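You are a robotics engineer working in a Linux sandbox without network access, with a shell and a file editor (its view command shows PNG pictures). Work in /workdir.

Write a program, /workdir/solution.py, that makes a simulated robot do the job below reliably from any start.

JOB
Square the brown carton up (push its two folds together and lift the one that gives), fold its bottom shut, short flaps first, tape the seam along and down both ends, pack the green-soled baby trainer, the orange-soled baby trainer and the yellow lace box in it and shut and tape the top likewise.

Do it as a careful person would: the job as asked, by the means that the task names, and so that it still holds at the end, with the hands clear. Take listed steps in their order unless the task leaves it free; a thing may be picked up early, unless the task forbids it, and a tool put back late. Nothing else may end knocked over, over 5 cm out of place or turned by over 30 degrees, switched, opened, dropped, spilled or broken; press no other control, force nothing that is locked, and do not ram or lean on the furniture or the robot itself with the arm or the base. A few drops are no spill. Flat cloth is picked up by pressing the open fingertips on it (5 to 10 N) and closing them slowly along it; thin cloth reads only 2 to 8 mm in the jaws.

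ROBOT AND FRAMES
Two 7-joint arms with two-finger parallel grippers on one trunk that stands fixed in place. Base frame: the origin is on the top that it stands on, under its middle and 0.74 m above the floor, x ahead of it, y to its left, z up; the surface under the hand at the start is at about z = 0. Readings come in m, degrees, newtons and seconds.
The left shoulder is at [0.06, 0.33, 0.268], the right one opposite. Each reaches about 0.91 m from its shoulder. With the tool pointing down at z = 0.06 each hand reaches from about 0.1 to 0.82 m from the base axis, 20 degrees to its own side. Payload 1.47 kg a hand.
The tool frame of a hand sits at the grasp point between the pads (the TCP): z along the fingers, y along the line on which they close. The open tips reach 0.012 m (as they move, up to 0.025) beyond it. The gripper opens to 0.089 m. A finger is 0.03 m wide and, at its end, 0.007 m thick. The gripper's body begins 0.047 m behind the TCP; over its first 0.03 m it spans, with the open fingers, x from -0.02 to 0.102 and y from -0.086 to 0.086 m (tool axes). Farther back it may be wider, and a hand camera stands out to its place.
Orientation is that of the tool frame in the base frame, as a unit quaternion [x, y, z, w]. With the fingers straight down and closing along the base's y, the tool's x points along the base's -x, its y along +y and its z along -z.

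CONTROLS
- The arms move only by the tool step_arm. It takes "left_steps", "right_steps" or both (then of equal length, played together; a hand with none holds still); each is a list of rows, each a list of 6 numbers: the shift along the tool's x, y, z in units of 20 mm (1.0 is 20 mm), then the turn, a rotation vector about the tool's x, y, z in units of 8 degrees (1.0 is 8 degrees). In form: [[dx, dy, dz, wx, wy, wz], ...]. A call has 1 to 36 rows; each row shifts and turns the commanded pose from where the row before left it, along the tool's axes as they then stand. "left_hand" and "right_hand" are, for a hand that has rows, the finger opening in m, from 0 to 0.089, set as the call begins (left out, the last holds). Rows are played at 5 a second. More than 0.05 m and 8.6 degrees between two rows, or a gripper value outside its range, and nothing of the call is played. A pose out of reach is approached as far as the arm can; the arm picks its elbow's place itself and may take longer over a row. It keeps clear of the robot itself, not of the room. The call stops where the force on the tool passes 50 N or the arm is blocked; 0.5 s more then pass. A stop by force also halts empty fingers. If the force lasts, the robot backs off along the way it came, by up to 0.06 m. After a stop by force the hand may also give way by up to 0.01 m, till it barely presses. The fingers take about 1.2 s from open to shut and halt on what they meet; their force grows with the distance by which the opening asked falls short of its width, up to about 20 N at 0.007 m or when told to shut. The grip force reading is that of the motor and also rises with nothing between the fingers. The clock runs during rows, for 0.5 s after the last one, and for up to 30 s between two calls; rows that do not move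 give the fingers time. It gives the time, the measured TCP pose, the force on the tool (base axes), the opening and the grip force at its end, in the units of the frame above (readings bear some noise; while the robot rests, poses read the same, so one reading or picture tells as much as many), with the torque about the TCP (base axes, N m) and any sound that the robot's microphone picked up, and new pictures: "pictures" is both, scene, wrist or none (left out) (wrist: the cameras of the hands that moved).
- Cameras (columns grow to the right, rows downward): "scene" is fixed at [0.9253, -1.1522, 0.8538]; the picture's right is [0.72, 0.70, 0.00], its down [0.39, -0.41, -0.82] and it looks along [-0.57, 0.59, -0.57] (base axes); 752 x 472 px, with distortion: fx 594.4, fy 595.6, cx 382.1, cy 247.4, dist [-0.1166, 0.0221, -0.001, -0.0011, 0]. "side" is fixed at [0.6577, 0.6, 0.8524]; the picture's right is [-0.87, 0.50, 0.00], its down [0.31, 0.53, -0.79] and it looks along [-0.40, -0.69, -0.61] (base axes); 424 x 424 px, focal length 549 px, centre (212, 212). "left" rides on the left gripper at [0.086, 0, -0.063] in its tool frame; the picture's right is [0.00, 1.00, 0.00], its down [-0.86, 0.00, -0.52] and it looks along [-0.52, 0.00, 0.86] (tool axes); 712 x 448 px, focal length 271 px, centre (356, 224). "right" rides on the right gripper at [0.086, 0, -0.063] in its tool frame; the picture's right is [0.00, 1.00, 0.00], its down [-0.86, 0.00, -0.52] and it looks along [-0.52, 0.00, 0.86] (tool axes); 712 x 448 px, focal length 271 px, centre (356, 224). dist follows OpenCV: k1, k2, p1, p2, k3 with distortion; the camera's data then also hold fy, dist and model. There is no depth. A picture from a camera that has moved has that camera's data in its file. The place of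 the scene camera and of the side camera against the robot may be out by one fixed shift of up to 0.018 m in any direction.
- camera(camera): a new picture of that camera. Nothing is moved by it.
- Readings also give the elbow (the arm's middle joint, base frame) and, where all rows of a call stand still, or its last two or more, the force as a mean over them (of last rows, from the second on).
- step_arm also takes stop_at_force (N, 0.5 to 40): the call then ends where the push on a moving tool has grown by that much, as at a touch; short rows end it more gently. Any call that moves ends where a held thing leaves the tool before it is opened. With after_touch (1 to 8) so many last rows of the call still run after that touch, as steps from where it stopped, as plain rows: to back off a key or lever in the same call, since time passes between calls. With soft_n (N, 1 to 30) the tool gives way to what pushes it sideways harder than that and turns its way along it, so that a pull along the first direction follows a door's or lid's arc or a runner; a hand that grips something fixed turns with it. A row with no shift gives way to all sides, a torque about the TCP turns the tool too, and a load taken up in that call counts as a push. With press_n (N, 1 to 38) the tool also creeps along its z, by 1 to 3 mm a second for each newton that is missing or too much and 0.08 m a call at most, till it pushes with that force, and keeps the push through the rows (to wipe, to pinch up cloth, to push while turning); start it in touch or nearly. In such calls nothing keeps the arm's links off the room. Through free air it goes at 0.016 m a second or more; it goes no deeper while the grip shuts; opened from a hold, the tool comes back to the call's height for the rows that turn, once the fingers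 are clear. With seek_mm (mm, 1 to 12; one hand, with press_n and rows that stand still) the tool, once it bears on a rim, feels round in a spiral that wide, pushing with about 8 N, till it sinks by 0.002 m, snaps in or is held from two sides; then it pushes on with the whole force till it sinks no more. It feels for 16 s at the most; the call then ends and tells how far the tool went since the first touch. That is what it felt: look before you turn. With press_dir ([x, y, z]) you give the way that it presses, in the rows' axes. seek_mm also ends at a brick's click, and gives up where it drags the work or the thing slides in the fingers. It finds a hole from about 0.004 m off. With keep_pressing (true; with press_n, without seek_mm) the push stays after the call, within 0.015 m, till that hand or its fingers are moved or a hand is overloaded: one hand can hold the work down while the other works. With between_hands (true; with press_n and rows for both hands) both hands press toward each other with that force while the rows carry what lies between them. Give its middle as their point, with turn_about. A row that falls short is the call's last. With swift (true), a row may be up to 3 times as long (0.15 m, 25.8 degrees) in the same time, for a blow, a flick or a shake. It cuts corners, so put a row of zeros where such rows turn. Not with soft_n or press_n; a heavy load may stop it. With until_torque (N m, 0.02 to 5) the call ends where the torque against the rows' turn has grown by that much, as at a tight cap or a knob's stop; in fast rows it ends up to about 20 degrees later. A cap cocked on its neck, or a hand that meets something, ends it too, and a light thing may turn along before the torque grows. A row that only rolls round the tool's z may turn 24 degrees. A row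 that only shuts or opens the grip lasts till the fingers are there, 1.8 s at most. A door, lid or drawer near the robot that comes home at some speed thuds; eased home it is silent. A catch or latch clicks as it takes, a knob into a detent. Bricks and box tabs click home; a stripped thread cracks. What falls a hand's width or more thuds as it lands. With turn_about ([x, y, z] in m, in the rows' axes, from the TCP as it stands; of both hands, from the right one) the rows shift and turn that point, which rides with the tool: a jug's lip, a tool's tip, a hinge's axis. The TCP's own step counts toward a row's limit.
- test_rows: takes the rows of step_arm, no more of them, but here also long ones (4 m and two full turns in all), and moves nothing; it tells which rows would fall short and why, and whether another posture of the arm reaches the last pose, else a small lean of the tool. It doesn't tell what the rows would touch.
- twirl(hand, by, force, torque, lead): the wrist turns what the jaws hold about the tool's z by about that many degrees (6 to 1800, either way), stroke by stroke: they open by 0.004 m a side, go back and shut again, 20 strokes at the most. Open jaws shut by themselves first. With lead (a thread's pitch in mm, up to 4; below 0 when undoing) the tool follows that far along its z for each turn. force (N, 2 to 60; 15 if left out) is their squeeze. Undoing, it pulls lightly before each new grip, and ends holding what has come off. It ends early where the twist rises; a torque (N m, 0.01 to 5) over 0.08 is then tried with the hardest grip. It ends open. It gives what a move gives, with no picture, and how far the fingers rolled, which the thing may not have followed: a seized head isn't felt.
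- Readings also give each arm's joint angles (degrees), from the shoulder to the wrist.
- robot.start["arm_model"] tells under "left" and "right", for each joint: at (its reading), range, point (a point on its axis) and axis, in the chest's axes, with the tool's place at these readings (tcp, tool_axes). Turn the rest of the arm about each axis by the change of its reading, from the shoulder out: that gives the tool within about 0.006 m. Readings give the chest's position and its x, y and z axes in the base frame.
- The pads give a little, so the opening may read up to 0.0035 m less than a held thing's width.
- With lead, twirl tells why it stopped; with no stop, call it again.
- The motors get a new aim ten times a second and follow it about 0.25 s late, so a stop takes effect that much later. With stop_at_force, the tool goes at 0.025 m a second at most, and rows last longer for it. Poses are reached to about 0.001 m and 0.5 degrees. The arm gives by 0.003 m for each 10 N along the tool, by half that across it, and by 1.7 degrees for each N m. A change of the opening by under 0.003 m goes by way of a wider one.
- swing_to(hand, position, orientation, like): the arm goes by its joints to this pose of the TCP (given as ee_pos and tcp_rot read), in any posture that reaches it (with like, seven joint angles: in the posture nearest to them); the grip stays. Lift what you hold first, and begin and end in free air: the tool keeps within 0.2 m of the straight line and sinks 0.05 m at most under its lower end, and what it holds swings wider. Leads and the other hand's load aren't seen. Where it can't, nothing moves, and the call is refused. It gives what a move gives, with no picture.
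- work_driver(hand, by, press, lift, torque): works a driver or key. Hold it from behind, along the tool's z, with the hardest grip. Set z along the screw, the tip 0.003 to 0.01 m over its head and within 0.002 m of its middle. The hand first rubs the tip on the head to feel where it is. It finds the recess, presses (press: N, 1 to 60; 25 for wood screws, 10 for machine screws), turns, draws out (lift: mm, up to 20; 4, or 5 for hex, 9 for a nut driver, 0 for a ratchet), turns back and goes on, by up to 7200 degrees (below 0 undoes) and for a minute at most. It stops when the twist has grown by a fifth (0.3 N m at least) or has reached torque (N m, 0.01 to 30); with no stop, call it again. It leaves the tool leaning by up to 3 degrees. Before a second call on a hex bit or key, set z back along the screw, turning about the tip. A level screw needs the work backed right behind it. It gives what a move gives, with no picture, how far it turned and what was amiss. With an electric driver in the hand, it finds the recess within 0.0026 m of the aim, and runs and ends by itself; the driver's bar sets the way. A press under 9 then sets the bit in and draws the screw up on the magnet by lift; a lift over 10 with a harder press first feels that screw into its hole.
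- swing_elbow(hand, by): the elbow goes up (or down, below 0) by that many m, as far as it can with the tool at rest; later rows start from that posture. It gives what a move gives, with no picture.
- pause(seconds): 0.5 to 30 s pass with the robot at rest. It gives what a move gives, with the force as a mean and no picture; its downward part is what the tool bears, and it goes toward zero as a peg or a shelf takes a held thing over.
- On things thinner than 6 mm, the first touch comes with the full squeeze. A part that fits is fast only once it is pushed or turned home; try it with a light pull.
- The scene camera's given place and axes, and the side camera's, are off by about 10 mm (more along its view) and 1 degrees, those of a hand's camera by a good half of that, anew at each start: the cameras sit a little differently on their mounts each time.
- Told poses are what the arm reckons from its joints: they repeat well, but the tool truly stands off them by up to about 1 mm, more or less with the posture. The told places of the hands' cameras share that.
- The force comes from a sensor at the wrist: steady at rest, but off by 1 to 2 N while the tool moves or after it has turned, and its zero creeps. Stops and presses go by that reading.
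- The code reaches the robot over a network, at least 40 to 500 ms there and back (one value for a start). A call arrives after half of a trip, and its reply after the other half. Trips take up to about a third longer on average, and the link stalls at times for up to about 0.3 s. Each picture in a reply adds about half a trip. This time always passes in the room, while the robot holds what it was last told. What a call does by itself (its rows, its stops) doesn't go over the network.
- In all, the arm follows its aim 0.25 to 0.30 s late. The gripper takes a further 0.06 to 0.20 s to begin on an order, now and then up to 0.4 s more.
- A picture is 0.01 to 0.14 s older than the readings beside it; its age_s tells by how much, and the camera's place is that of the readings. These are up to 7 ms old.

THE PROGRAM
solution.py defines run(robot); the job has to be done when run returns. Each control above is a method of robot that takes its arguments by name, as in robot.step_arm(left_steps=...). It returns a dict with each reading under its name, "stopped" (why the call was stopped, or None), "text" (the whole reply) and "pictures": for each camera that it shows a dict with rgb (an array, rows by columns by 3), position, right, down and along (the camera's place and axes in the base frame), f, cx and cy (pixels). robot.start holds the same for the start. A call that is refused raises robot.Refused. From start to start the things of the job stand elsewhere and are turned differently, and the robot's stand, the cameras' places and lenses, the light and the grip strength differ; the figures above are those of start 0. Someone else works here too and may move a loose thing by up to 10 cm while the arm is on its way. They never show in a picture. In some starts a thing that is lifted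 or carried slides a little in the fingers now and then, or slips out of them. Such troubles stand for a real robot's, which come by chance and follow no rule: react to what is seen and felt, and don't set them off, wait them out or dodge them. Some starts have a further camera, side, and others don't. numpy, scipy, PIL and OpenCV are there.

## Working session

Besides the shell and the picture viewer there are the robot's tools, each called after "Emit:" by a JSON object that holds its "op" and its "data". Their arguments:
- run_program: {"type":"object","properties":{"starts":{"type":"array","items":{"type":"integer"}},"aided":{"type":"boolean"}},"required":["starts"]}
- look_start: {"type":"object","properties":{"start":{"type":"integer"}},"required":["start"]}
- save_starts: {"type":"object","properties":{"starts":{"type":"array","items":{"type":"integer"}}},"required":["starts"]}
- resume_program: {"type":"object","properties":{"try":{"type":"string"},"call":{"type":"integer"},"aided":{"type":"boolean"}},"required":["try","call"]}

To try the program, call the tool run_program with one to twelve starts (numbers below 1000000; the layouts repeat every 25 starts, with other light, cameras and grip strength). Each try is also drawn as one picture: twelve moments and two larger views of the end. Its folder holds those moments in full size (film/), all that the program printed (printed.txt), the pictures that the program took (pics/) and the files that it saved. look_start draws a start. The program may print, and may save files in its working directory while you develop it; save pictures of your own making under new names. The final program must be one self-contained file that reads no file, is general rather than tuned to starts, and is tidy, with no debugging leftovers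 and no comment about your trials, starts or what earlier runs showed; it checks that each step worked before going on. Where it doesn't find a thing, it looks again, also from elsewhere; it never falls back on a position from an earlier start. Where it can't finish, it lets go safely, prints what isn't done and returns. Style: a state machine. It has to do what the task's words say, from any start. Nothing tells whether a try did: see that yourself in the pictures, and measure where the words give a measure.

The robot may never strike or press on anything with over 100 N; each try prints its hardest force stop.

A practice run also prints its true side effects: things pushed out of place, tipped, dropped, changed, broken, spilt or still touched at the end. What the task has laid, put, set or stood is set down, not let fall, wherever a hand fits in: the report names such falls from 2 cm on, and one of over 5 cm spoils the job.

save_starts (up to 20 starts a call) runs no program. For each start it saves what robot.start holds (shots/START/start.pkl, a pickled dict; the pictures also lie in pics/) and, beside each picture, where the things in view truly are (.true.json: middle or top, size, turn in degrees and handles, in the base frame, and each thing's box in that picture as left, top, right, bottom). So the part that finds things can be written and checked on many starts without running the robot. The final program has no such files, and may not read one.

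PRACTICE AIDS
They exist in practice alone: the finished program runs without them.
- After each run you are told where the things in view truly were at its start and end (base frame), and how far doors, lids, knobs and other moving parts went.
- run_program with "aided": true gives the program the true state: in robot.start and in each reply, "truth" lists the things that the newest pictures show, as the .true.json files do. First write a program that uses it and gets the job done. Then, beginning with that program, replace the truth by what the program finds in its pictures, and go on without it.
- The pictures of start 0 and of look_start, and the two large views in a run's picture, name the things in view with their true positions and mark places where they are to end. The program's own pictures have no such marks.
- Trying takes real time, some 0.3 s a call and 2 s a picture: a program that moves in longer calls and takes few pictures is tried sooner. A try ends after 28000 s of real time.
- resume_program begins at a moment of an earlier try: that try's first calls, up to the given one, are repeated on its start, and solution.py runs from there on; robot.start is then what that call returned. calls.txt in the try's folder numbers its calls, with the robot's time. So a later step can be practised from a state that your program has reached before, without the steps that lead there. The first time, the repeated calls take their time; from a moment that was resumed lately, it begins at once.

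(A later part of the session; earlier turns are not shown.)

```bash
cd /workdir && sed -n 1,400p src/e_job.py
```

```text
# ---------------------------------------------------------------- poses of the hands

TURNING_SPOT, SQUARING_SPOT, STANDING_SPOT = on_table(0.285, -0.075), on_table(0.232, 0.0), on_table(0.272, -0.035)
BENCH_DEPTH = 0.365
BENCH = [Block(BASE, (0.1, BENCH_DEPTH), (-0.28, 0.125), (0, 1)), Block(BASE, (0.16, 0.305), (-0.32, 0.17), (0, 1))]
GRASP_HEIGHT = {GREEN: 0.044, ORANGE: 0.044, LACES: 0.028}
GRASP_WIDTH = {GREEN: 0.043, ORANGE: 0.043, LACES: 0.039, GUN: 0.022}
GUN_HOLD = shift(-0.112, -0.012, 0.03) @ down(0) @ turn(Y, 60)
TAPE_TAIL = 0.056


def both(way_of):
    return {hand: way_of(hand) for hand in HANDS}


def edge_on(hand, point, tilt, roll=0.0):
    """The hand, leaning out to its own side, with the narrow side of its fingertips at the point."""
    side = SIDE[hand]
    return shift(point) @ turn(Y, roll) @ turn(X, -side * tilt) @ down(90 * side) @ shift(0.015, 0, -0.023)


def on_long_flap(hand, hinges, angle, radius=0.055, away=0.0, y=-0.005):
    """The shut fingers on the outside of a long flap: the left hand's is the far one."""
    off, side = CARD + away, SIDE[hand]
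    x = WIDTH / 2 - radius * sin(angle) + off * cos(angle) + 0.007
    return hinges @ edge_on(hand, (side * x, side * y, 0.014 + radius * cos(angle) + off * sin(angle)), 27, side * 10)


def sheet_way(sheet):
    """The places through which the flat carton goes to the squaring spot. It is turned round clear of the mast."""
    strokes = int(np.ceil(abs(yaw_of(sheet)) / 65))
    yaws = np.linspace(yaw_of(sheet), 0, strokes + 1) if strokes > 1 else ()
    stops = [TURNING_SPOT @ turn(Z, yaw) @ shift(0, WIDTH / 2, 0) for yaw in yaws]
    return [sheet, *(T for T in stops if gap(T, sheet)[0] > 0.025), SQUARING_SPOT]


def gun_lift(back, aside):
    """Poses of the gun, in the frame in which it lay, as it is raised on its nose, which is drawn back and aside."""
    nose = shift(GUN_NOSE)
    way = [shift(-back * min(angle / 60, 1), aside * min(angle / 60, 1) ** 2, 0.002 * (angle > 0)) @ nose @ turn(Y, angle) @ inv(nose)
           for angle in range(0, 91, 5)]
    return way + [raised(way[-1], 0.08)]


def grasps_of(name, along=None, pitches=(0, 15, -15, 30, -30, 45), headings=(0, 180)):
    """Poses of the tool in a thing's frame that hold it across its width, the plainest first."""
    along = along or ((0, 0.024, -0.024) if name == LACES else (-0.015, 0.005, -0.035))
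    return [shift(x, 0, GRASP_HEIGHT[name]) @ down(heading) @ turn(Y, pitch)
            for pitch in pitches for x in along for heading in headings]


def opening_for(name):
    return np.ptp(EXTENT[name][1]) + 0.026


def balls_of(name, hold):
    if name == GUN:
        return np.c_[apply(inv(hold), GUN_BALLS[:, :3]), GUN_BALLS[:, 3]]
    along, across, up = EXTENT[name]
    radius = max(across[1], up[1] / 2)
    centres = [(x, 0, up[1] / 2) for x in np.linspace(along[0] + radius, along[1] - radius, 4)]
    return np.c_[apply(inv(hold), centres), np.full(4, radius)]


class Berth:
    """Where one of the goods goes in the carton, and how it has to be held to get there.

    Between the flaps the hand only fits near the middle, with its camera along the seam. So it leans
    to set a thing down toward one side, and then shoves it on to the wall. shove tells from which x
    to which the fingertips then go, how far the hand leans there, and how wide the fingers spread.
    """

    def __init__(self, name, x, y, lean, along, pitches, shove=None):
        self.name, self.x, self.y, self.lean, self.shove = name, x, y, lean, shove
        self.holds = grasps_of(name, (along,), pitches, (0,))
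        if name == LACES:
            self.holds += [turn(Z, 180) @ hold for hold in self.holds]

    def tool(self, carton, hold):
        level = turn(Z, -90 * np.sign(hold[0, 0])) @ hold
        height = 2 * CARD + level[2, 3] * cos(self.lean) + EXTENT[self.name][1][1] * sin(abs(self.lean))
        return carton @ shift(self.x, self.y + level[1, 3], height) @ turn(Y, -self.lean) @ shift(-level[:3, 3]) @ level

    def shoving(self, carton):
        if not self.shove:
            return []
        first, last, lean, _ = self.shove
        return [carton @ shift(x, 0.047, z) @ turn(Y, -tilt) @ down(-90) @ turn(Y, -5) @ shift(0, 0, -tip_length(0))
                for x, z, tilt in ((first, 0.08, 0), (first, 0.013, 0), (last, 0.013, lean))]


BERTHS = {LACES: Berth(LACES, 0.019, 0.06, 20, 0.018, (-8, 0, -18), shove=(-0.009, 0.027, 14, 0)),
          ORANGE: Berth(ORANGE, -0.019, 0.03, -20, -0.006, (-5, 3, -18), shove=(0.013, 0.006, 0, 0.04)),
          GREEN: Berth(GREEN, 0.003, -0.028, 4, -0.02, (20, 14, 26))}


class Seam:
    """The poses of both hands for taping. The gun is drawn from the carton's left end to its right."""

    def __init__(self, carton, top):
        self.carton, self.top = carton, top
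        out, over = END + ROLLER_RADIUS, ROLLER_RADIUS
        self.coming = [self.roller(-0.12, 0.085, 20), self.roller(out + 0.03, 0.085, 10), self.roller(out + 0.03, -0.04, 10)]
        self.first_end = [self.roller(out, z, 5) for z in np.linspace(-TAPE_TAIL, -0.012, 4)]
        self.first_edge = self.roller(out + 0.008, over + 0.01, 8)
        self.along = [self.roller(y, over, np.interp(y, [-0.11, 0.06], [25, 3])) for y in np.linspace(0.104, -0.104, 9)]
        self.last_edge = [self.roller(-0.104, over + 0.018, lean) for lean in range(32, 73, 8)] + [self.roller(-out - 0.01, over + 0.01, 72)]
        self.last_end = [self.roller(-out, z, 72) for z in np.linspace(-0.013, -TAPE_TAIL, 4)]
        self.cut = self.roller(-out - 0.11, 0.01 - TAPE_TAIL, 65)
        self.steadying = self.holder(0, y=-0.035)
        self.aside = self.holder(0.21 - top, x=-0.125, heading=-70, pitch=20)

    def roller(self, y, z, lean):
        return self.carton @ shift(0, y, self.top + z) @ turn(X, lean) @ turn(Y, 90) @ inv(shift(GUN_ROLLER)) @ GUN_HOLD

    def holder(self, z, y=-0.06, x=0.0, heading=-45, pitch=35):
        return self.carton @ shift(x, y, self.top + z) @ down(heading) @ turn(Y, pitch) @ shift(0.009, 0, -tip_length(OPEN))


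# ---------------------------------------------------------------- the job

TRIES = 5
RECOVERY = {'back_off': 'free_hands', 'free_hands': 'weigh_up', 'look_again': 'back_off'}
TAPING = ('hold_flaps', 'tape_first_end', 'tape_seam', 'tape_last_end', 'check_seam')


class Job:
    """Each state is a method that returns the name of the next state."""

    def __init__(self, robot):
        self.rig = Rig(robot)
        self.eyes = Eyes(self.rig)
        self.state = 'survey'
        self.home = {}
        self.laid_out, self.packed, self.taped = [], [], []
        self.held = None
        self.interrupted = None
        self.failures = collections.Counter()

    def run(self):
        while self.state != 'done':
            try:
                self.state = self.step()
            except (Trouble, self.rig.robot.Refused) as trouble:
                print(f'{self.state}: {trouble}')
                self.failures[self.state] += 1
                if self.state not in RECOVERY:
                    self.interrupted = self.state
                self.state = RECOVERY.get(self.state, 'back_off')

    def step(self):
        return getattr(self, self.state)()

    # after trouble

    def back_off(self):
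        rig = self.rig
        low = {hand: T for hand, T in rig.aim.items() if T[2, 3] < 0.3 or len(rig.load[hand])}
        if low:
            rig.move({hand: [shift(0, -0.1 * T[1, 2], 0.13) @ T] for hand, T in low.items()}, step=0.005, stop_at_force=25)
        return 'free_hands'

    def free_hands(self):
        if self.held and self.still_held():
            name, hand, hold = self.held
            if name == GUN:
                self.lay_gun_down()
            else:
                spots = [self.eyes.places[name], *itertools.islice(self.free_spots(name, BENCH), 40)]
                self.lay_down(spots[self.rig.choose([[raised(spot @ hold, 0.09), spot @ hold] for spot in spots], (), [hand])[2] or 0])
        return 'weigh_up'

    def weigh_up(self):
        hopeless = self.held or max(self.failures.values()) > TRIES
        return 'give_up' if hopeless else 'look_again' if self.home else 'survey'

    def look_again(self):
        self.eyes.survey([name for name in (CARTON, GUN, *GOODS) if name not in self.packed])
        return 'take_gun' if self.interrupted in TAPING else self.interrupted

    def give_up(self):
        steps = {'square the carton up': self.eyes.stance != FLAT, 'shut and tape its bottom': INVERTED in self.taped,
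                 **{'pack the ' + name: name in self.packed for name in GOODS}, 'shut and tape its top': UPRIGHT in self.taped}
        print('Not done:', ', '.join(step for step, done in steps.items() if not done) or 'tidy up')
        return 'done'

    # making room

    def survey(self):
        self.eyes.survey((CARTON, GUN, *GOODS))
        self.home = dict(self.eyes.places)
        return 'clear_bench'

    def clear_bench(self):
        """Lays the goods where they are out of the carton's way and easy to pack from."""
        places = self.eyes.places
        taken = BENCH + [Block(T, *SHEET) for T in fill_in({CARTON: sheet_way(places[CARTON])}, 0.03, 10)[CARTON]]
        for name in sorted(GOODS, key=lambda name: (name == LACES, abs(places[name][1, 3]))):
            awkward = name not in self.laid_out and self.packing_cost(name, places[name]) > FAIR
            if awkward or nearest(taken, footprint(name, places[name])) < 0:
                self.set_aside(name, taken)
                self.laid_out.append(name)
                return 'clear_bench'
        return 'ease_leaflet_back'

    def others(self, name):
        return [block for other, group in self.rig.obstacles.items() if other not in (name, 'fence') for block in group]

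    def easiest_hold(self, name, place, holds, hands=HANDS):
        """Which hand takes a thing most easily by which of the holds: (cost, hand, hold)."""
        fingers = finger_balls(opening_for(name))
        holds = [hold for hold in holds if nearest(self.others(name), apply(place @ hold, fingers[:, :3])) > 0.01]
        cost, hand, index = self.rig.choose([[raised(place @ hold, 0.1), place @ hold] for hold in holds], [name], hands)
        return cost, hand, holds[index] if hand else None

    def packing_cost(self, name, place):
        """How awkward it will be to take a thing from a place once the carton stands."""
        self.rig.obstacles[UPRIGHT] = carton_blocks(STANDING_SPOT, UPRIGHT)
        cost = self.easiest_hold(name, place, BERTHS[name].holds, [LEFT])[0]
        del self.rig.obstacles[UPRIGHT]
        return cost

    def pick(self, name, hand, hold):
        rig, eyes = self.rig, self.eyes
        place = eyes.places[name]
        rig.grip({hand: opening_for(name)})
        rig.ready_alone(hand, [raised(place @ hold, 0.1), place @ hold], [name])
        distance, angle = gap(eyes.spot(name, hand), place)
        if distance > 0.015 or angle > 12:
            raise Trouble(f'the {name} is not where it was')
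        T = eyes.places[name] @ hold
        rig.follow({hand: [raised(T, 0.08), T]}, step=0.015, settle=1)
        self.take_hold(name, hand, hold)
        rig.follow({hand: [raised(T, 0.07)]}, step=0.015)
        self.check_hold()

    def take_hold(self, name, hand, hold):
        rig = self.rig
        rig.grip({hand: 0})
        self.held, rig.load[hand] = (name, hand, hold), balls_of(name, hold)
        self.check_hold()
        del rig.obstacles[name]

    def let_go(self, opening):
        hand = self.held[1]
        self.held, self.rig.load[hand] = None, NO_BALLS
        self.rig.grip({hand: opening})

    def still_held(self):
        name, hand, _ = self.held
        if abs(self.rig.width(hand) / GRASP_WIDTH[name] - 1) > 0.4:
            self.let_go(OPEN)
        return bool(self.held)

    def check_hold(self):
        name = self.held[0]
        if not self.still_held():
            raise Trouble(f'the {name} is not in the hand')

    def free_spots(self, name, taken):
        """Places with bare table all round, those first that look handy for the left arm."""
        place, others, spots = self.eyes.places[name], self.others(name), []
        shoulders = np.array([arm.shoulder[:2] for arm in self.rig.arms.values()])
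        for yaw in range(-180, 180, 30):
            patch = footprint(name, turn(Z, yaw))
            for middle in corners((np.arange(0.16, 0.53, 0.02), np.arange(-0.44, 0.4, 0.02), [0])):
                points, out = patch + middle, middle[:2] - shoulders[0]
                if (self.eyes.bare(points) and norm(points[:, None, :2] - shoulders, axis=2).min() > 0.1
                        and all(block.distance(points).min() > 0.012 for block in taken)
                        and (room := nearest(others, points)) > 0.025):
                    heading = wrap(yaw - np.degrees(np.arctan2(out[1], out[0])), 180 if name == LACES else 360)
                    spots.append((((norm(out) - 0.36) / 0.3) ** 2 + shortfall(norm(out), 0.29, 0.04) + (heading / 130) ** 4
                                  + shortfall(room, 0.05, 0.02) + (wrap(yaw - yaw_of(place)) / 200) ** 2, *middle[:2], yaw))
        spots.sort()
        while spots:
            _, x, y, yaw = spots[0]
            yield on_table(x, y, yaw)
            spots = [spot for spot in spots if spot[3] != yaw or np.hypot(spot[1] - x, spot[2] - y) > 0.05]

    def easiest_move(self, name, taken):
        """Which hand best takes a thing by which hold to which free spot."""
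        spots = list(itertools.islice(self.free_spots(name, taken), 60))
        limit, best = TOO_AWKWARD, None
        for hand in HANDS:
            taking, _, hold = self.easiest_hold(name, self.eyes.places[name], grasps_of(name), [hand])
            for spot in spots:
                if limit < taking + 2 * EASY:
                    break
                cost = taking + self.easiest_hold(name, spot, [hold], [hand])[0]
                if cost < limit:
                    cost += min(self.packing_cost(name, spot), 2 * FAIR)
                if cost < limit:
                    limit, best = cost, (hand, hold, spot)
        if not best:
            raise Trouble(f'the {name} cannot be moved to a free spot')
        return best

    def set_aside(self, name, taken=()):
        """Moves one of the goods to a free spot, if it can to one from where it is easy to pack."""
        if name == LACES and self.eyes.places[name][0, 3] < 0.1:
            self.draw_out(name)
        hand, hold, spot = self.easiest_move(name, taken)
        self.pick(name, hand, hold)
        self.lay_down(spot)

    def lay_down(self, spot):
        rig, (name, hand, hold) = self.rig, self.held
        T = spot @ hold
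        rig.ready_alone(hand, [raised(T, 0.09), T])
        self.set_down(hand, T, opening_for(name))
        rig.follow({hand: [raised(T, 0.1)]})
        self.eyes.note(name, spot)
        self.eyes.spot(name, hand)

    def slide(self, name, target, holds, opening):
        """Slides a flat-topped thing to the target under the fingertips, set on it as one of the holds says."""
        rig, place = self.rig, self.eyes.places[name]
        rig.grip(both(lambda hand: opening))
        ways = [[raised(place @ hold, 0.07), *(blend(place, target, share) @ hold for share in np.linspace(0, 1, 9))] for hold in holds]
        _, hand, index = rig.choose(ways, [name])
        if not hand:
            raise Trouble(f'no hand gets at the {name}')
        rig.ready_alone(hand, ways[index], [name])
        way = ways[index][1:]
        rig.follow({hand: [raised(way[0], 0.012)]}, step=0.01)
        if not rig.touch(hand, raised(way[0], -0.012), 5):
            raise Trouble(f'the fingers do not meet the {name}')
        way = [raised(T, rig.aim[hand][2, 3] - T[2, 3] - 0.002) for T in way]
        rig.follow({hand: way[:1]}, settle=1)
        rig.follow({hand: way[1:]}, step=0.008, angle=3, settle=1)
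        rig.follow({hand: [raised(way[-1], 0.09)]})
        self.eyes.note(name, target)

    def draw_out(self, name):
        """Slides a thing forward out of the bay between the arms' bases, where no hand can close on it."""
        place, others = self.eyes.places[name], self.others(name)

        def room(target):
            return min(nearest(others, footprint(name, blend(place, target, share))) / share for share in (0.3, 0.65, 1))

        target = max((on_table(0.135, y, yaw_of(place)) for y in (0.13, 0.11, 0.15, 0.09, 0.17)), key=lambda T: min(room(T), 0.05))
        top = shift(0, 0, EXTENT[name][2][1] + 0.004) @ turn(Z, -yaw_of(place))
        self.slide(name, target, [top @ turn(Z, toward) @ turn(Y, tilt) @ down(heading) @ shift(0, 0, -tip_length(0))
                                  for tilt in (25, 38) for toward in (-20, -45, 5, 30) for heading in (-90, 90)], 0)
        self.eyes.look_at(name)

    def set_down(self, hand, T, opening):
        """Lowers a held thing till it stands, and lets go."""
        rig = self.rig
        self.check_hold()
        rig.follow({hand: [raised(T, 0.012)]}, step=0.0055, stop_at_force=10)
        rig.touch(hand, raised(T, -0.006), 2.5)
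        self.let_go(opening)

    def ease_leaflet_back(self):
        """Pushes each end of the leaflet's foot back a little if it reaches onto the bench."""
        rig, leaflet = self.rig, self.eyes.places.get(LEAFLET)
        foot = np.outer(np.linspace(-0.5, 0.5, 15), Y) * LEAFLET_WIDTH + 0.01 * Z
        if leaflet is None or nearest(BENCH, apply(leaflet, foot)) > 0:
            return 'place_sheet'
        line = min(BENCH_DEPTH, self.home[LEAFLET][0, 3] + 0.03)
        rig.grip(both(lambda hand: 0))
        for x, y, _ in sorted(apply(leaflet, foot[[2, -3]]), key=lambda end: end[0]):
            ways = [[shift(along, y, z) @ turn(Y, -10) @ turn(X, lean) @ down(heading) @ shift(0, 0, -tip_length(0))
                     for along, z in ((x - 0.03, 0.1), (x - 0.03, 0.024), (line + 0.004, 0.024), (line - 0.02, 0.1))]
                    for lean in (0, 30, -30) for heading in (90, -90)]
            _, hand, index = rig.choose(ways, [LEAFLET, CARTON])
            if hand and x < line + 0.01:
                rig.ready_alone(hand, ways[index], [LEAFLET, CARTON])
                rig.follow({hand: ways[index]}, step=0.005, stop_at_force=15)
        self.eyes.note(LEAFLET, on_table(line + 0.001, leaflet[1, 3]))
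        return 'place_sheet'

    # squaring up

    def place_sheet(self):
        """Slides the flat carton to where both hands can reach its folds."""
        sheet = self.eyes.carton()
        distance, angle = gap(sheet, SQUARING_SPOT)
        if distance < 0.008 and angle < 2.5:
            return 'square_up'
        holds = [shift(x, y - WIDTH / 2, HEIGHT[FLAT] + tip_length(OPEN)) @ down(heading)
                 for x, y in ((0, 0), (0, 0.04), (0.02, 0.08), (0.02, 0.12)) for heading in (90, -90)]
        self.slide(CARTON, sheet_way(sheet)[1], holds, OPEN)
        return 'place_sheet'

    def square_up(self):
        """Pushes the folds together, lifts the one that gives, and bends it past square so that it stays."""
        rig = self.rig
        sheet = self.eyes.places[CARTON]

        def frame(angle):
            return sheet @ shift(0, np.interp(angle, [30, 88], [0, -0.07]), 0)

        def stop(angle, away=0.0):
            return frame(angle) @ edge_on(LEFT, (0, LENGTH / 2 + away, np.interp(angle, [35, 88], [0.002, 0.016])),
                                          np.interp(angle, [35, 88], [0, 27]))
```

```bash
cd /workdir && sed -n 400,720p src/e_job.py
```

```text
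        def lifter(angle, away=0.0, press=0.0):
            fold = (0, -LENGTH / 2 - WIDTH * cos(angle) - away, CARD + WIDTH * sin(angle) - press)
            tilt, overlap = np.interp(angle, [10, 60], [10, 20]), np.interp(angle, [10, 60, 80], [0.005, 0.02, 0.026])
            return (frame(angle) @ shift(fold) @ turn(Y, np.interp(angle, [30, 80], [12, 0])) @ turn(X, tilt) @ down(0)
                    @ shift(0, -OPEN / 2, overlap - tip_length(OPEN)))

        rising = np.arange(10, 89, 6)
        rig.grip({LEFT: 0.03, RIGHT: OPEN})
        rig.ready({LEFT: [raised(stop(2, 0.012), 0.08), stop(2, 0.012)] + [stop(a) for a in rising],
                   RIGHT: [raised(lifter(2, 0.015), 0.08), lifter(2, 0.015)] + [lifter(a) for a in rising]}, [CARTON])
        rig.follow({LEFT: [stop(2, 0.012)], RIGHT: [lifter(2, 0.015)]}, step=0.012, settle=1)
        squeeze = 0.006
        for angle in (2, 2, 2, 2.5, 3, 4, 6, 10):
            rig.follow({LEFT: [stop(angle, -squeeze)], RIGHT: [lifter(angle, -squeeze)]}, step=0.003, settle=3)
            squeeze += np.clip((35 + rig.force(RIGHT)[1]) / 2500, -0.002, 0.005)
        easing = [(angle, -squeeze * max(0, 1 - (angle - 10) / 25)) for angle in rising]
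        rig.follow({LEFT: [stop(*k) for k in easing], RIGHT: [lifter(*k) for k in easing]}, step=0.005, settle=1)
        for press in np.arange(0.006, 0.016, 0.0015):
            rig.follow({RIGHT: [lifter(88, 0, press)]}, settle=2)
            if rig.force(RIGHT)[2] > 9:
                break
        else:
            raise Trouble('the carton did not open')
        rig.follow({LEFT: [raised(stop(88, 0.02), 0.05), raised(stop(88, 0.06), 0.2)]})
        rig.follow({RIGHT: [lifter(angle, 0, press) for angle in range(93, 134, 5)]}, step=0.007, settle=12)
        rig.follow({RIGHT: [lifter(angle, 0, press / 2) for angle in range(128, 87, -5)] + [raised(lifter(88, 0.02), 0.08)]},
                   step=0.015)
        self.eyes.expect(LYING, place=frame(70))
        return 'stand_up'

    def tip_over(self, stance, next_stance, pin):
        """Takes the carton between the hands by its ends and tips it a quarter turn away from the robot.

        pin is where the fingers hold it: how far behind the edge it tips over, and how high. The hands
        turn it in the air till the pin is past that edge, then set the edge down and let it pivot.
        """
        rig = self.rig
        edge = self.eyes.carton() @ shift(REACH[stance], 0, 0)
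        last_edge = STANDING_SPOT @ shift(-REACH[next_stance], 0, 0)
        carried = np.degrees(np.arctan2(*pin)) + 14
        first_roll = 46 - carried

        def hold(hand, edge, angle, reach):
            point = apply(turn(Y, angle), (-pin[0], SIDE[hand] * reach, pin[1]))
            return edge @ edge_on(hand, point, 12, np.interp(angle, [0, carried, 90], [first_roll, 46, 25]))

        def tipping(hand, reach):
            stages = np.r_[np.linspace(0, carried, 5), np.linspace(carried, 90, 7)]
            drawn_in = np.r_[0, 0.06, 0.26, 0.6, np.full(5, 0.9), 0.92, 0.96, 1]
            heights = np.r_[np.full(5, 0.008), np.linspace(-0.001, -0.002, 7)]
            return [hold(hand, raised(blend(edge, last_edge, share), z), angle, reach)
                    for angle, share, z in zip(stages, drawn_in, heights)]

        wide, tight = END + 0.018, END - 0.0035
        coming = both(lambda hand: [raised(hold(hand, edge, 0, wide), 0.07), hold(hand, edge, 0, wide)])
        leaving = both(lambda hand: [tipping(hand, wide)[-1], raised(tipping(hand, wide + 0.015)[-1], 0.11)])
        rig.grip(both(lambda hand: 0.022))
        rig.ready(both(lambda hand: coming[hand] + tipping(hand, tight) + leaving[hand]), [CARTON])
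        rig.follow(coming, settle=2)
        slack = rig.force(LEFT)[1] - rig.force(RIGHT)[1]
        rig.follow(both(lambda hand: [hold(hand, edge, 0, tight)]), step=0.003, settle=3)
        squeeze = (rig.force(LEFT)[1] - rig.force(RIGHT)[1] - slack) / 2
        if squeeze < 2:
            raise Trouble('the carton is not between the hands')
        tight -= (9 - squeeze) / 3000
        rig.follow(both(lambda hand: [hold(hand, edge, 0, tight)] + tipping(hand, tight)), step=0.01, angle=4, settle=1)
        rig.follow(leaving, step=0.008)
        self.eyes.expect(next_stance, None if next_stance == ON_SIDE else (0, 0), STANDING_SPOT)

    def stand_up(self):
        self.tip_over(LYING, INVERTED, (0.097, 0.135))
        return 'fold_short_flaps'

    def lay_on_side(self):
        self.tip_over(INVERTED, ON_SIDE, (0.075, 0.138))
        return 'set_upright'

    def set_upright(self):
        self.tip_over(ON_SIDE, UPRIGHT, (0.07, 0.13))
        return 'pack'

    def pack(self):
        rig, eyes, hand = self.rig, self.eyes, LEFT
        name = next((name for name in GOODS if name not in self.packed), None)
        if name is None:
            return 'fold_short_flaps'
        berth, carton = BERTHS[name], eyes.carton()
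        cost, _, hold = self.easiest_hold(name, eyes.places[name], berth.holds, [hand])
        if cost > 2 * FAIR:
            self.set_aside(name)
            return 'pack'
        self.pick(name, hand, hold)
        T, shoving = berth.tool(carton, hold), berth.shoving(carton)
        rig.ready({hand: [raised(T, 0.19), T, *shoving]}, [CARTON])
        self.set_down(hand, T, rig.width(hand) + 0.012)
        rig.follow({hand: [raised(T, 0.06)]}, step=0.008)
        if shoving:
            rig.grip({hand: 0})
            rig.follow({hand: shoving}, step=0.005, angle=3, stop_at_force=10)
            rig.grip({hand: berth.shove[-1]})
            rig.grip({hand: 0})
        rig.follow({hand: [raised(rig.aim[hand], 0.22 - rig.aim[hand][2, 3])]})
        if not eyes.in_carton(name, hand):
            raise Trouble(f'the {name} is not in the carton')
        self.packed.append(name)
        return 'pack'

    def fold_short_flaps(self):
        rig, stance = self.rig, self.eyes.stance
        hinges = raised(self.eyes.carton(), HEIGHT[stance] - 2 * CARD)
        tilt, deepest = 25, (155 if stance == INVERTED else 106)

        def pusher(hand, angle, radius=0.062, away=0.0):
            off = CARD + away + max(0, 0.03 * sin(angle - 90 + tilt))
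            point = (0, SIDE[hand] * (LENGTH / 2 - radius * sin(angle) + off * cos(angle)), radius * cos(angle) + off * sin(angle))
            return hinges @ edge_on(hand, point, tilt, 5)

        coming = both(lambda hand: [pusher(hand, 0, 0.11, 0.04), pusher(hand, 0, away=0.025)])
        folding = both(lambda hand: [pusher(hand, angle) for angle in np.linspace(0, deepest, 16)])
        leaving = both(lambda hand: [pusher(hand, 90), pusher(hand, 45, away=0.01), pusher(hand, 10, 0.13)])
        rig.grip(both(lambda hand: 0.02))
        rig.ready(both(lambda hand: coming[hand] + folding[hand] + leaving[hand]), [CARTON])
        rig.follow(coming)
        rig.follow(folding, step=0.007, settle=8)
        rig.follow(leaving, step=0.012)
        self.eyes.expect(stance, (87 if stance == INVERTED else 54, 0))
        return 'fold_long_flaps' if stance == INVERTED else 'pin_short_flaps'

    def pin_short_flaps(self):
        """Over the goods the short flaps do not stay down, so one hand pins them till the far flap is over them."""
        rig = self.rig
        hinges = raised(self.eyes.carton(), HEIGHT[UPRIGHT] - CARD)
        pin = hinges @ shift(-0.03, 0, tip_length(OPEN) - 0.028) @ down(180)

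        def pusher(angle, radius=0.05, away=0.0):
            return on_long_flap(LEFT, hinges, angle, radius, away, y=0.05)

        coming = [pusher(0, 0.12, 0.02), pusher(0, away=0.02)]
        folding = [pusher(angle) for angle in range(0, 91, 6)]
        rig.grip({LEFT: 0, RIGHT: OPEN})
        rig.ready({LEFT: coming + folding, RIGHT: [raised(pin, 0.12), pin]}, [CARTON])
        rig.follow({LEFT: coming[1:], RIGHT: [pin]}, step=0.005, stop_at_force=20)
        self.bear_down(RIGHT, pin, 12)
        rig.follow({LEFT: folding}, step=0.007)
        self.bear_down(LEFT, raised(folding[-1], 0.002), 22)
        rig.follow({RIGHT: [raised(pin, 0.13)]}, step=0.012)
        return 'fold_last_flap'

    def fold_last_flap(self):
        """Folds the near flap while the other hand's push on the far one keeps the carton in place."""
        rig = self.rig
        hinges = raised(self.eyes.places[CARTON], HEIGHT[UPRIGHT] - CARD)

        def pusher(angle, radius=0.055, away=0.0):
            return on_long_flap(RIGHT, hinges, angle, radius, away, y=-0.02)

        coming = [pusher(0, 0.12, 0.02), pusher(0, away=0.02)]
        folding = [pusher(angle) for angle in range(0, 91, 6)]
        rig.grip({RIGHT: 0})
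        rig.ready({RIGHT: coming + folding}, [CARTON])
        rig.follow({RIGHT: coming})
        rig.follow({RIGHT: folding}, step=0.007, settle=8)
        rig.follow(both(lambda hand: [shift(SIDE[hand] * 0.02, 0, 0.04) @ rig.aim[hand],
                                      shift(SIDE[hand] * 0.03, SIDE[hand] * 0.06, 0.13) @ rig.aim[hand]]), step=0.012)
        self.eyes.expect(self.eyes.stance, (87, 47))
        return 'take_gun'

    def fold_long_flaps(self):
        rig = self.rig
        hinges = raised(self.eyes.carton(), HEIGHT[INVERTED] - CARD)
        coming = both(lambda hand: [shift(0, SIDE[hand] * 0.05, 0) @ on_long_flap(hand, hinges, 0, 0.12, 0.02),
                                    on_long_flap(hand, hinges, 0, 0.1, 0.02), on_long_flap(hand, hinges, 0, away=0.02)])
        folding = both(lambda hand: [on_long_flap(hand, hinges, angle) for angle in range(0, 91, 6)])
        leaving = both(lambda hand: [on_long_flap(hand, hinges, 60), on_long_flap(hand, hinges, 30),
                                     shift(0, SIDE[hand] * 0.08, 0) @ on_long_flap(hand, hinges, 10, 0.13)])
        rig.grip(both(lambda hand: 0))
        rig.ready(both(lambda hand: coming[hand] + folding[hand] + leaving[hand]), [CARTON])
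        rig.follow(coming)
        rig.follow(folding, step=0.007, settle=8)
        rig.follow(leaving, step=0.012)
        self.eyes.expect(self.eyes.stance, (87, 47))
        return 'take_gun'

    def easiest_lift(self, place):
        """A way for the right hand, in the frame of the lying gun, that raises it clear of everything."""
        def room(T):
            return nearest(self.others(GUN), apply(place @ T, GUN_BALLS[:, :3]))

        lifts = [gun_lift(back, aside) for back in (0, 0.1, 0.2, 0.3, 0.4) for aside in (0, -0.06, 0.06)]
        ways = [[raised(GUN_HOLD, 0.09), *(lift @ GUN_HOLD)] for lift in np.array(lifts) if min(map(room, lift)) > min(room(BASE) - 0.005, 0.04)]
        index = self.rig.choose([list(place @ way) for way in ways], [GUN], [RIGHT])[2]
        if index is None:
            raise Trouble('the right hand does not get at the tape gun')
        return ways[index]

    def take_gun(self):
        rig, eyes, hand = self.rig, self.eyes, RIGHT
        eyes.carton()
        rig.grip({hand: 0.055})
        lift = self.easiest_lift(eyes.places[GUN])
        rig.ready_alone(hand, list(eyes.places[GUN] @ lift), [GUN])
        way = eyes.spot(GUN, hand) @ lift
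        rig.follow({hand: way[:2]}, step=0.015, settle=1)
        self.take_hold(GUN, hand, GUN_HOLD)
        rig.follow({hand: way[2:]}, settle=2)
        self.check_hold()
        return 'hold_flaps'

    def roll_on(self, hand, way, normal, push, give):
        """Rolls tape on along the way, pushing against the normal. give is the hand's yield in m/N."""
        rig = self.rig
        rig.follow({hand: [shift(normal * 0.012) @ way[0]]}, step=0.012, settle=4)
        unloaded, depth = rig.force(hand), -0.004

        def press(T):
            rig.follow({hand: [shift(-normal * depth) @ T]}, step=0.004, settle=3)
            return push - (rig.force(hand) - unloaded) @ normal

        while (lack := press(way[0])) > 0.1 * push:
            depth += lack * give * 0.7
            if depth > 0.02 + push * give:
                raise Trouble('the roller does not meet the carton')
        for T in way[1:]:
            depth += lack * give * 0.7
            lack = press(T)
        rig.follow({hand: [shift(normal * (0.012 + push * give - depth)) @ way[-1]]}, step=0.006)

    def seam(self):
        return Seam(self.eyes.places[CARTON], HEIGHT[self.eyes.stance])

    def bear_down(self, hand, T, force):
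        """Lowers the fingers on what lies at T till they press on it with the force."""
        rig = self.rig
        for height in np.arange(-0.002, -0.024, -0.002):
            rig.follow({hand: [raised(T, height)]}, step=0.005, settle=2)
            if rig.force(hand)[2] > force:
                return
        raise Trouble('the fingers do not meet the carton')

    def hold_flaps(self):
        """Brings the gun to the start of the seam, and holds the long flaps shut with the other hand."""
        rig, seam = self.rig, self.seam()
        rig.grip({LEFT: 0})
        rig.ready({LEFT: [*[seam.aside] * 3, seam.holder(0.08), *[seam.holder(0)] * 3, seam.holder(0.04), *[seam.aside] * 3, seam.steadying],
                   RIGHT: [*seam.coming, seam.coming[-1], seam.first_end[0], seam.first_edge, *[seam.along[1]] * 3,
                           seam.along[-1], *seam.last_edge[-1:] * 2, seam.last_end[-1], seam.cut]}, [CARTON])
        rig.follow({RIGHT: seam.coming}, step=0.015)
        rig.follow({LEFT: [seam.holder(0.08)]})
        rig.grip({LEFT: OPEN})
        self.bear_down(LEFT, seam.holder(0), 26)
        return 'tape_first_end'

    def tape_first_end(self):
        rig, seam = self.rig, self.seam()
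        self.roll_on(RIGHT, seam.first_end, seam.carton[:3, 1], 4.0, 0.0025)
        rig.follow({RIGHT: [seam.first_edge]}, step=0.008)
        self.roll_on(RIGHT, seam.along[:2], Z, 7, 0.0005)
        return 'tape_seam'

    def tape_seam(self):
        rig, seam = self.rig, self.seam()
        rig.follow({LEFT: [seam.holder(0.04)]})
        rig.grip({LEFT: 0})
        rig.follow({LEFT: [seam.aside]})
        self.roll_on(RIGHT, seam.along[1:], Z, 7, 0.0005)
        rig.follow({RIGHT: seam.last_edge})
        return 'tape_last_end'

    def tape_last_end(self):
        rig, seam = self.rig, self.seam()
        rig.follow({LEFT: [raised(seam.steadying, 0.03)]})
        rig.grip({LEFT: OPEN})
        self.bear_down(LEFT, seam.steadying, 15)
        self.roll_on(RIGHT, seam.last_end, -seam.carton[:3, 1], 4.5, 0.0012)
        rig.follow({RIGHT: [seam.cut]}, step=0.012)
        rig.follow({LEFT: [raised(seam.steadying, 0.12)]})
        self.eyes.expect(self.eyes.stance, (90, 90))
        return 'put_gun_back'

    def lay_gun_down(self):
        rig, hand, place = self.rig, RIGHT, self.eyes.places[GUN]
        way = list(place @ self.easiest_lift(place))[::-1]
        rig.ready_alone(hand, way)
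        self.check_hold()
        rig.follow({hand: way[:-1]}, step=0.015, settle=1)
        self.let_go(0.055)
        self.eyes.note(GUN, place)
        rig.follow({hand: way[-1:]})
        self.eyes.spot(GUN, hand)

    def put_gun_back(self):
        if self.held:
            self.lay_gun_down()
        return 'check_seam'

    def check_seam(self):
        self.eyes.carton()
        self.taped.append(self.eyes.stance)
        return 'lay_on_side' if self.eyes.stance == INVERTED else 'done'


def run(robot):
    Job(robot).run()
```

```bash
cd /workdir && cat src/d2_eyes.py; cat fake.py; cat tmp/all.py; cat par
```

```text
# ---------------------------------------------------------------- looking

HAND_CAMERA = shift(0.086, 0, -0.063) @ turn(Y, -31.16) @ turn(Z, 90)
POLE_BALLS = np.array(chain(0, 0.018, (0, 0, 0.03), (0, 0, 0.7)))[:, 1:]
TABLE, MAP_CELL = ((-0.1, 0.55), (-0.8, 0.45)), 0.01
ALL_YAWS = np.arange(0, 360, 6)

# Viewpoints: where the camera is, what it looks at, and the heading of the picture's top.
SURVEY = {LEFT: [((0.40, 0.25, 0.46), (0.22, 0.22, 0), 0), ((0.26, 0.04, 0.46), (0.24, 0.1, 0), -80),
                 ((0.17, 0.08, 0.48), (0.3, 0.05, 0), -160), ((0.36, 0.05, 0.50), (0.15, -0.05, 0), 0)],
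          RIGHT: [((0.40, -0.25, 0.46), (0.22, -0.22, 0), 0), ((0.26, -0.04, 0.46), (0.24, -0.1, 0), 80),
                  ((0.17, -0.12, 0.48), (0.33, -0.15, 0), 160), ((0.3, -0.62, 0.46), (0.18, -0.58, 0), -40)]}
WIDER_SURVEY = {LEFT: [((0.42, 0.36, 0.42), (0.3, 0.34, 0), 0), ((0.14, 0.09, 0.42), (0.04, 0.18, 0), -50)],
                RIGHT: [((0.42, -0.45, 0.42), (0.32, -0.45, 0), 0), ((0.03, -0.66, 0.46), (0.02, -0.55, 0), -90),
                        ((0.14, -0.09, 0.42), (0.04, -0.18, 0), 50)]}


def viewing(eye, target, heading):
    """The pose of the tool for a viewpoint."""
    along = np.subtract(target, eye) / norm(np.subtract(target, eye))
    right = np.cross(along, (cos(heading), sin(heading), 0))
    T = shift(eye)
    T[:3, :3] = np.column_stack([right / norm(right), np.cross(along, right / norm(right)), along])
    return T @ inv(HAND_CAMERA)


def around(T, distance, angle):
    """The area and the yaws of the poses near T."""
    return T[:2, 3:] + [-distance, distance], yaw_of(T) + np.arange(-angle, angle + 1, 6)


class Eyes:
    """Finds things with the hands' cameras, and keeps their places and the rig's obstacles up to date."""

    def __init__(self, rig):
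        self.rig = rig
        self.mounts, self.greys = dict.fromkeys(HANDS, BASE), dict.fromkeys(HANDS, PLAIN_GREY)
        self.places = {}
        self.stance, self.flaps = FLAT, None
        self.bare_map = None

    def view(self, hand):
        rig = self.rig
        picture = rig.robot.camera(camera=hand)['pictures'][hand]
        arms = [np.c_[centres[0], radii] for centres, radii in (rig.balls(arm, rig.joints(arm)) for arm in HANDS)]
        return View(hand, picture, np.vstack([*arms, POLE_BALLS]), self.mounts[hand], self.greys[hand])

    def tour(self, viewpoints):
        rig, views = self.rig, []
        for hand in HANDS:
            rig.rest(OTHER[hand])
            for viewpoint in viewpoints[hand]:
                rig.ready({hand: [viewing(*viewpoint)]})
                views.append(self.view(hand))
        return views

    def survey(self, names):
        """Looks the table over for the named things, and learns from the pictures how the cameras see."""
        rig = self.rig
        if not self.places:
            rig.obstacles[LEAFLET] = [Block(BASE, (0.15, 1), (-1, 1), (0, 0.28)), Block(BASE, (-1, -0.08), (-1, 1), (0, 0.28))]
        views = [self.view(hand) for hand in HANDS]
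        for viewpoints in (SURVEY, WIDER_SURVEY):
            views += self.tour(viewpoints)
            pairs = match_features(views)
            self.mounts = calibrate(pairs)
            self.greys = {hand: table_grey([view for view in views if view.hand == hand]) for hand in HANDS}
            for view in views:
                view.adjust(self.mounts[view.hand], self.greys[view.hand])
            names = [name for name in names if not self.find(name, views, TABLE, ALL_YAWS)]
            if not names:
                break
        leaflet = find_leaflet(pairs, self.mounts)
        if leaflet is not None:
            self.note(LEAFLET, leaflet)
        elif LEAFLET not in self.places:
            rig.obstacles[LEAFLET] = rig.obstacles[LEAFLET][-1:]
        self.map_table(views)
        if names:
            raise Trouble(f'the {names[0]} is nowhere to be seen')

    def map_table(self, views):
        """Marks where there is table with nothing on it but things of the job."""
        cells = np.stack(np.meshgrid(*(np.arange(*span, MAP_CELL) for span in TABLE), 0, indexing='ij'), -1)[:, :, 0]
        self.bare_map = np.nan_to_num(share_of(views, 'grey', cells)) > 0.25
        for name in (*GOODS, GUN, CARTON):
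            for block in self.rig.obstacles.get(name, ()):
                self.bare_map |= block.distance(cells) < 0.012

    def bare(self, points):
        cells = (points[:, :2] - np.array(TABLE)[:, 0]) / MAP_CELL
        return map_coordinates(self.bare_map, cells.T, order=0).all()

    def note(self, name, place):
        self.places[name] = place
        self.rig.obstacles[name] = carton_blocks(place, self.stance) if name == CARTON else blocks_of(name, place)

    def expect(self, stance, flaps=None, place=None):
        """Takes on what the hands have done to the carton; flaps are the angles of the short and the long ones."""
        self.stance, self.flaps = stance, flaps
        self.note(CARTON, self.places[CARTON] if place is None else place)

    def find(self, name, views, area, yaws):
        squared = name == CARTON and self.stance != FLAT
        looks = carton_looks(self.stance, self.flaps) if squared else LOOKS[name]
        fit, place, _ = locate(views, looks, area, yaws, [self.places[name]] if squared else [])
        if fit < 0.45:
            return False
        if name == CARTON and name not in self.places:
            place = facing_sheet(views, place)
        elif name == CARTON and gap(place, self.places[name])[1] > 90:
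            place = place @ on_table(0, 0 if squared else -WIDTH, 180)
        self.note(name, place)
        return True

    def spot(self, name, *hands, distance=0.03, angle=18):
        """Measures, from where the hands are, a thing that ought to be about where it was."""
        if not self.find(name, [self.view(hand) for hand in hands], *around(self.places[name], distance, angle)):
            raise Trouble(f'the {name} is not where it was')
        return self.places[name]

    def look_at(self, name):
        """Measures a thing from well above it."""
        ways = [[shift(self.places[name][:3, 3]) @ down(heading) @ shift(0.04, 0, -0.24)] for heading in range(0, 360, 45)]
        _, hand, index = self.rig.choose(ways)
        if not hand:
            raise Trouble(f'no hand gets over the {name}')
        self.rig.ready_alone(hand, ways[index])
        return self.spot(name, hand, distance=0.13, angle=180)

    def carton(self):
        """Measures the carton from above both its ends."""
        self.rig.ready(both(lambda hand: [edge_on(hand, (0.255, 0.115 * SIDE[hand] - 0.035, 0.35), 12)]))
        self.rig.grip(both(lambda hand: OPEN))
        return self.spot(CARTON, *HANDS, distance=0.13, angle=36)

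    def in_carton(self, name, hand):
        floor = self.places[CARTON]
        place, score = search([self.view(hand)], LOOKS[name].marks, *around(floor, LENGTH / 2, 180))
        return score > 0.35 and abs((inv(floor) @ place)[0, 3]) < WIDTH / 2
# offline kinematic run: from fake import *; job = recall('041','tape') or fresh(start)
import glob, json, pickle, sys, time, os
for f in sorted(glob.glob('/workdir/src/*.py')) + ['/workdir/dev/hook.py', '/workdir/dev/judge.py']: exec(compile(open(f).read(), f, 'exec'))
print = builtins.print
def log(*a):
    if LOUD or str(a[0]).startswith(('    plan', 'EXC')): print(*a)
SEEN = set()
def once(k, t):
    if k not in SEEN: SEEN.add(k); print(t)
USUAL = dict(square_up=13, fold_long_flaps=12, hold_flaps=11, pin_short_flaps=9.5, tip_over=7.5)
_tell = tell
def tell(rig, ways, touching, c, tr, tag=''):
    if c > USUAL.get(tag, 4 if tag else 0): _tell(rig, ways, touching, c, tr, tag)
LOUD = False; VERBOSE = 0; Job.step = _step
def truths(s):
    o = {}
    for f in glob.glob(f'/workdir/shots/{s}/pics/*.true.json'):
        for t in json.load(open(f))['things']: o[t['name']] = t
    return o
class Fake:
    class Refused(Exception): pass
    def __init__(s, reply):
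        s.start = dict(reply); s.rep = dict(reply); s.arms = {h: Arm(SIDE[h]) for h in HANDS}; s.cmd = {h: s.arms[h].tool(reply[h + '_joint angles']) for h in HANDS}; s.rep.pop('truth', None); s.swings = 0
    def set(s, h, q):
        T = s.arms[h].tool(q); s.rep.update({h + '_joint angles': q, h + '_ee_pos': T[:3, 3], h + '_tcp_rot': Rotation.from_matrix(T[:3, :3]).as_quat(), 'stopped': None, 'text': ''})
    def camera(s, **a): return dict(s.rep)
    def swing_to(s, hand, like, **a): s.set(hand, np.array(like)); s.cmd[hand] = s.arms[hand].tool(like); s.swings += 1; return dict(s.rep)
    def step_arm(s, **a):
        Qs = {}
        for h in HANDS:
            if h + '_steps' not in a: continue
            path = []
            for r in a[h + '_steps']: s.cmd[h] = s.cmd[h] @ shift(np.array(r[:3]) * .02) @ turn(r[3:], 8); path.append(s.cmd[h])
            Q, miss = s.arms[h].follow(np.array(s.rep[h + '_joint angles'], float), path); Qs[h] = Q[0]; s.set(h, Q[0, -1])
            if h + '_hand' in a:
                names = [f.name for f in traceback.extract_stack()]
                s.rep[h + '_width'] = a[h + '_hand'] or (0.022 if 'take_gun' in names else 0.042 if 'pick' in names else 0)
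        for h, Q in Qs.items():
            o, r = (d.min() for d in JOB.rig.clearance(h, Q, [CARTON, GUN, *GOODS] + [LEAFLET] * ('leaflet' in JOB.state))); m = ball_gap(*JOB.rig.balls(h, Q), *JOB.rig.balls(OTHER[h], Qs.get(OTHER[h], np.array(s.rep[OTHER[h] + '_joint angles'])))).min(); lim = s.arms[h].spare_travel(Q).min()
            if o < .042 or r < .006 or m < .018 or lim < 7:
                f = [f for f in traceback.extract_stack() if 'e_job' in f.filename or 'eyes' in f.filename][-1]; once((f.name, h), f'   !! {f.name}:{f.lineno} {h[0]} own {o*1e3:.0f} room {r*1e3:.0f} mut {m*1e3:.0f} lim {lim:.0f} q {fmt(Q[-1])}')
        if 'touch' in [f.name for f in traceback.extract_stack()]: s.rep['stopped'] = 'as was asked'
        return dict(s.rep)
def force(self, hand):
    f = traceback.extract_stack()[-2]
    return np.zeros(3) if f.line.startswith(('slack =', 'unloaded')) else np.array([0, (35 if f.name == 'square_up' else 9) * SIDE[hand], 30])
Rig.force = force
def roll_on(self, hand, way, normal, *a): self.rig.follow({hand: [shift(normal * .012) @ way[0], *way, shift(normal * .012) @ way[-1]]})
Job.roll_on = roll_on
def recall(run, state, k=0):
    global JOB
    m = pickle.load(open(sorted(glob.glob(f'/workdir/runs/{run}*/mem_*_{state}.pkl'))[k], 'rb')); fake = Fake(m['reply'])
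    JOB = job = Job(Spy(fake)); vars(job).update(m['job']); vars(job.eyes).update(m['eyes']); vars(job.rig).update(m['rig']); SPY.truth = m['truth']; fake.cmd = dict(job.rig.aim)
    job.rig.obstacles.update({n: [Block(f, *np.c_[-h, h]) for f, h in g] for n, g in m['obstacles'].items()})
    return job
def fresh(start):
    global JOB
    r = pickle.load(open(f'/workdir/shots/{start}/start.pkl', 'rb')); r.pop('pictures'); JOB = job = Job(Spy(Fake(r))); SPY.truth = ALL[start % 25]; return job
ALL = pickle.load(open('/workdir/tmp/all_truth.pkl', 'rb')) if os.path.exists('/workdir/tmp/all_truth.pkl') else None
class NoView:
    def __init__(s, hand): s.hand = hand
    def adjust(s, *a): pass
Eyes.view = lambda s, hand: NoView(hand); Eyes.survey = _survey; Eyes.in_carton = lambda *a: True
def find(s, name, *a): s.note(name, s.places[name] if name in s.places else true_place(name)); return True
Eyes.find = find
match_features = table_grey = lambda *a: None; calibrate = lambda *a: dict.fromkeys(HANDS, BASE)
def find_leaflet(*a): T = JOB.eyes.places.get(LEAFLET, true_place(LEAFLET)); return T if T[0, 3] > .2 else None
def share_of(views, colour, P):
    t = SPY.truth['notebook']; N = on_table(*t['centre'][:2], t['yaw']); B = t['centre'][0] < 0; W = apply(inv(on_table(*t['centre'][:2], 180 * B)), P)
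    return 1. * ((Block(N, (-.078, .078), (-.105, .105), (-1, 1)).distance(P) > 0.005) & ((W[..., 1] < 0.125) | (P[..., 1] < .38) & (not B)) & (W[..., 0] > -.58) & (norm(W[..., :2] - (0, -.93), axis=-1) > .05))
def go(job, until='done'):
    while job.state not in (until, 'done'):
        t = time.time(); n = SPY.r.swings; st = job.state
        try: job.state = job.step()
        except Trouble as e: print('EXC', st, e, [(f.name, f.lineno) for f in traceback.extract_tb(e.__traceback__)[2:]]); return False
        if LOUD or time.time() - t > 15: print('==', st, f'{time.time() - t:.1f}s', SPY.r.swings - n, 'swings')
    return True
def show(rig, ways, touching=(CARTON,), tag=''):
    c, tr = _plan(rig, ways, touching); tell(rig, ways, touching, c, tr, tag); return tr

_route = Rig.route
def route(s, h, g, a=0):
    t = time.time(); r = _route(s, h, g, a); e = np.array([s.joints(h), g]); t = time.time() - t
    if r is None and t > .5 or t > 2: print('    route', h[0], 'none' if r is None else len(r), f'{t:.0f}s', fmt(e[0]), '>', fmt(e[1]), fmt(np.array([*s.clearance(h, e), s.spacing(h, e)]).ravel(), 1000), len(s.load[h]))
    return r
Rig.route = route

def plot(job):
    e = job.eyes; im = cv2.resize(np.uint8(e.bare_map[::-1, ::-1] * 100 + 155), None, fx=5, fy=5, interpolation=0)[..., None].repeat(3, 2)
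    for n, g in [*job.rig.obstacles.items(), ('bench', BENCH)]:
        for b in g * (n != 'fence'):
            P = apply(b.frame, corners(np.c_[-b.half, b.half])); u = np.int32(np.c_[.45 - P[:, 1], .55 - P[:, 0]] * 500)
            cv2.polylines(im, [cv2.convexHull(u)], True, dict(g=(0, 160, 0), o=(0, 120, 255), b=(255, 150, 150), t=(0, 0, 255)).get(n[0], (0, 0, 0)))
    for y in (.33, -.33): cv2.circle(im, (int((.45 - y) * 500), 245), 32, (0, 0, 0))
    return im
exec(open('fake.py').read())
P=int(os.environ['P']); UNTIL=os.environ.get('UNTIL','square_up'); S=eval(os.environ.get('S','[s for s in range(25) if s not in (0,17)]'))
for s in S[P::2]:
    t=time.time(); job=fresh(s); print('#',s,end=' ',flush=True); ok=go(job,UNTIL)
    if ok and UNTIL=='square_up':
        job.eyes.expect(UPRIGHT,(0,0),STANDING_SPOT); job.state='pack'; ok=go(job,'fold_short_flaps')
    print('ok' if ok else 'FAIL',f'{time.time()-t:.0f}s {SPY.r.swings}',flush=True)
#!/bin/bash
cd /workdir; export OMP_NUM_THREADS=1 OPENBLAS_NUM_THREADS=1; for p in 0 1; do cat "$@" | P=$p timeout ${T:-550} python3 -u - > tmp/o$p 2>&1 & done; wait; cat tmp/o0 tmp/o1
```

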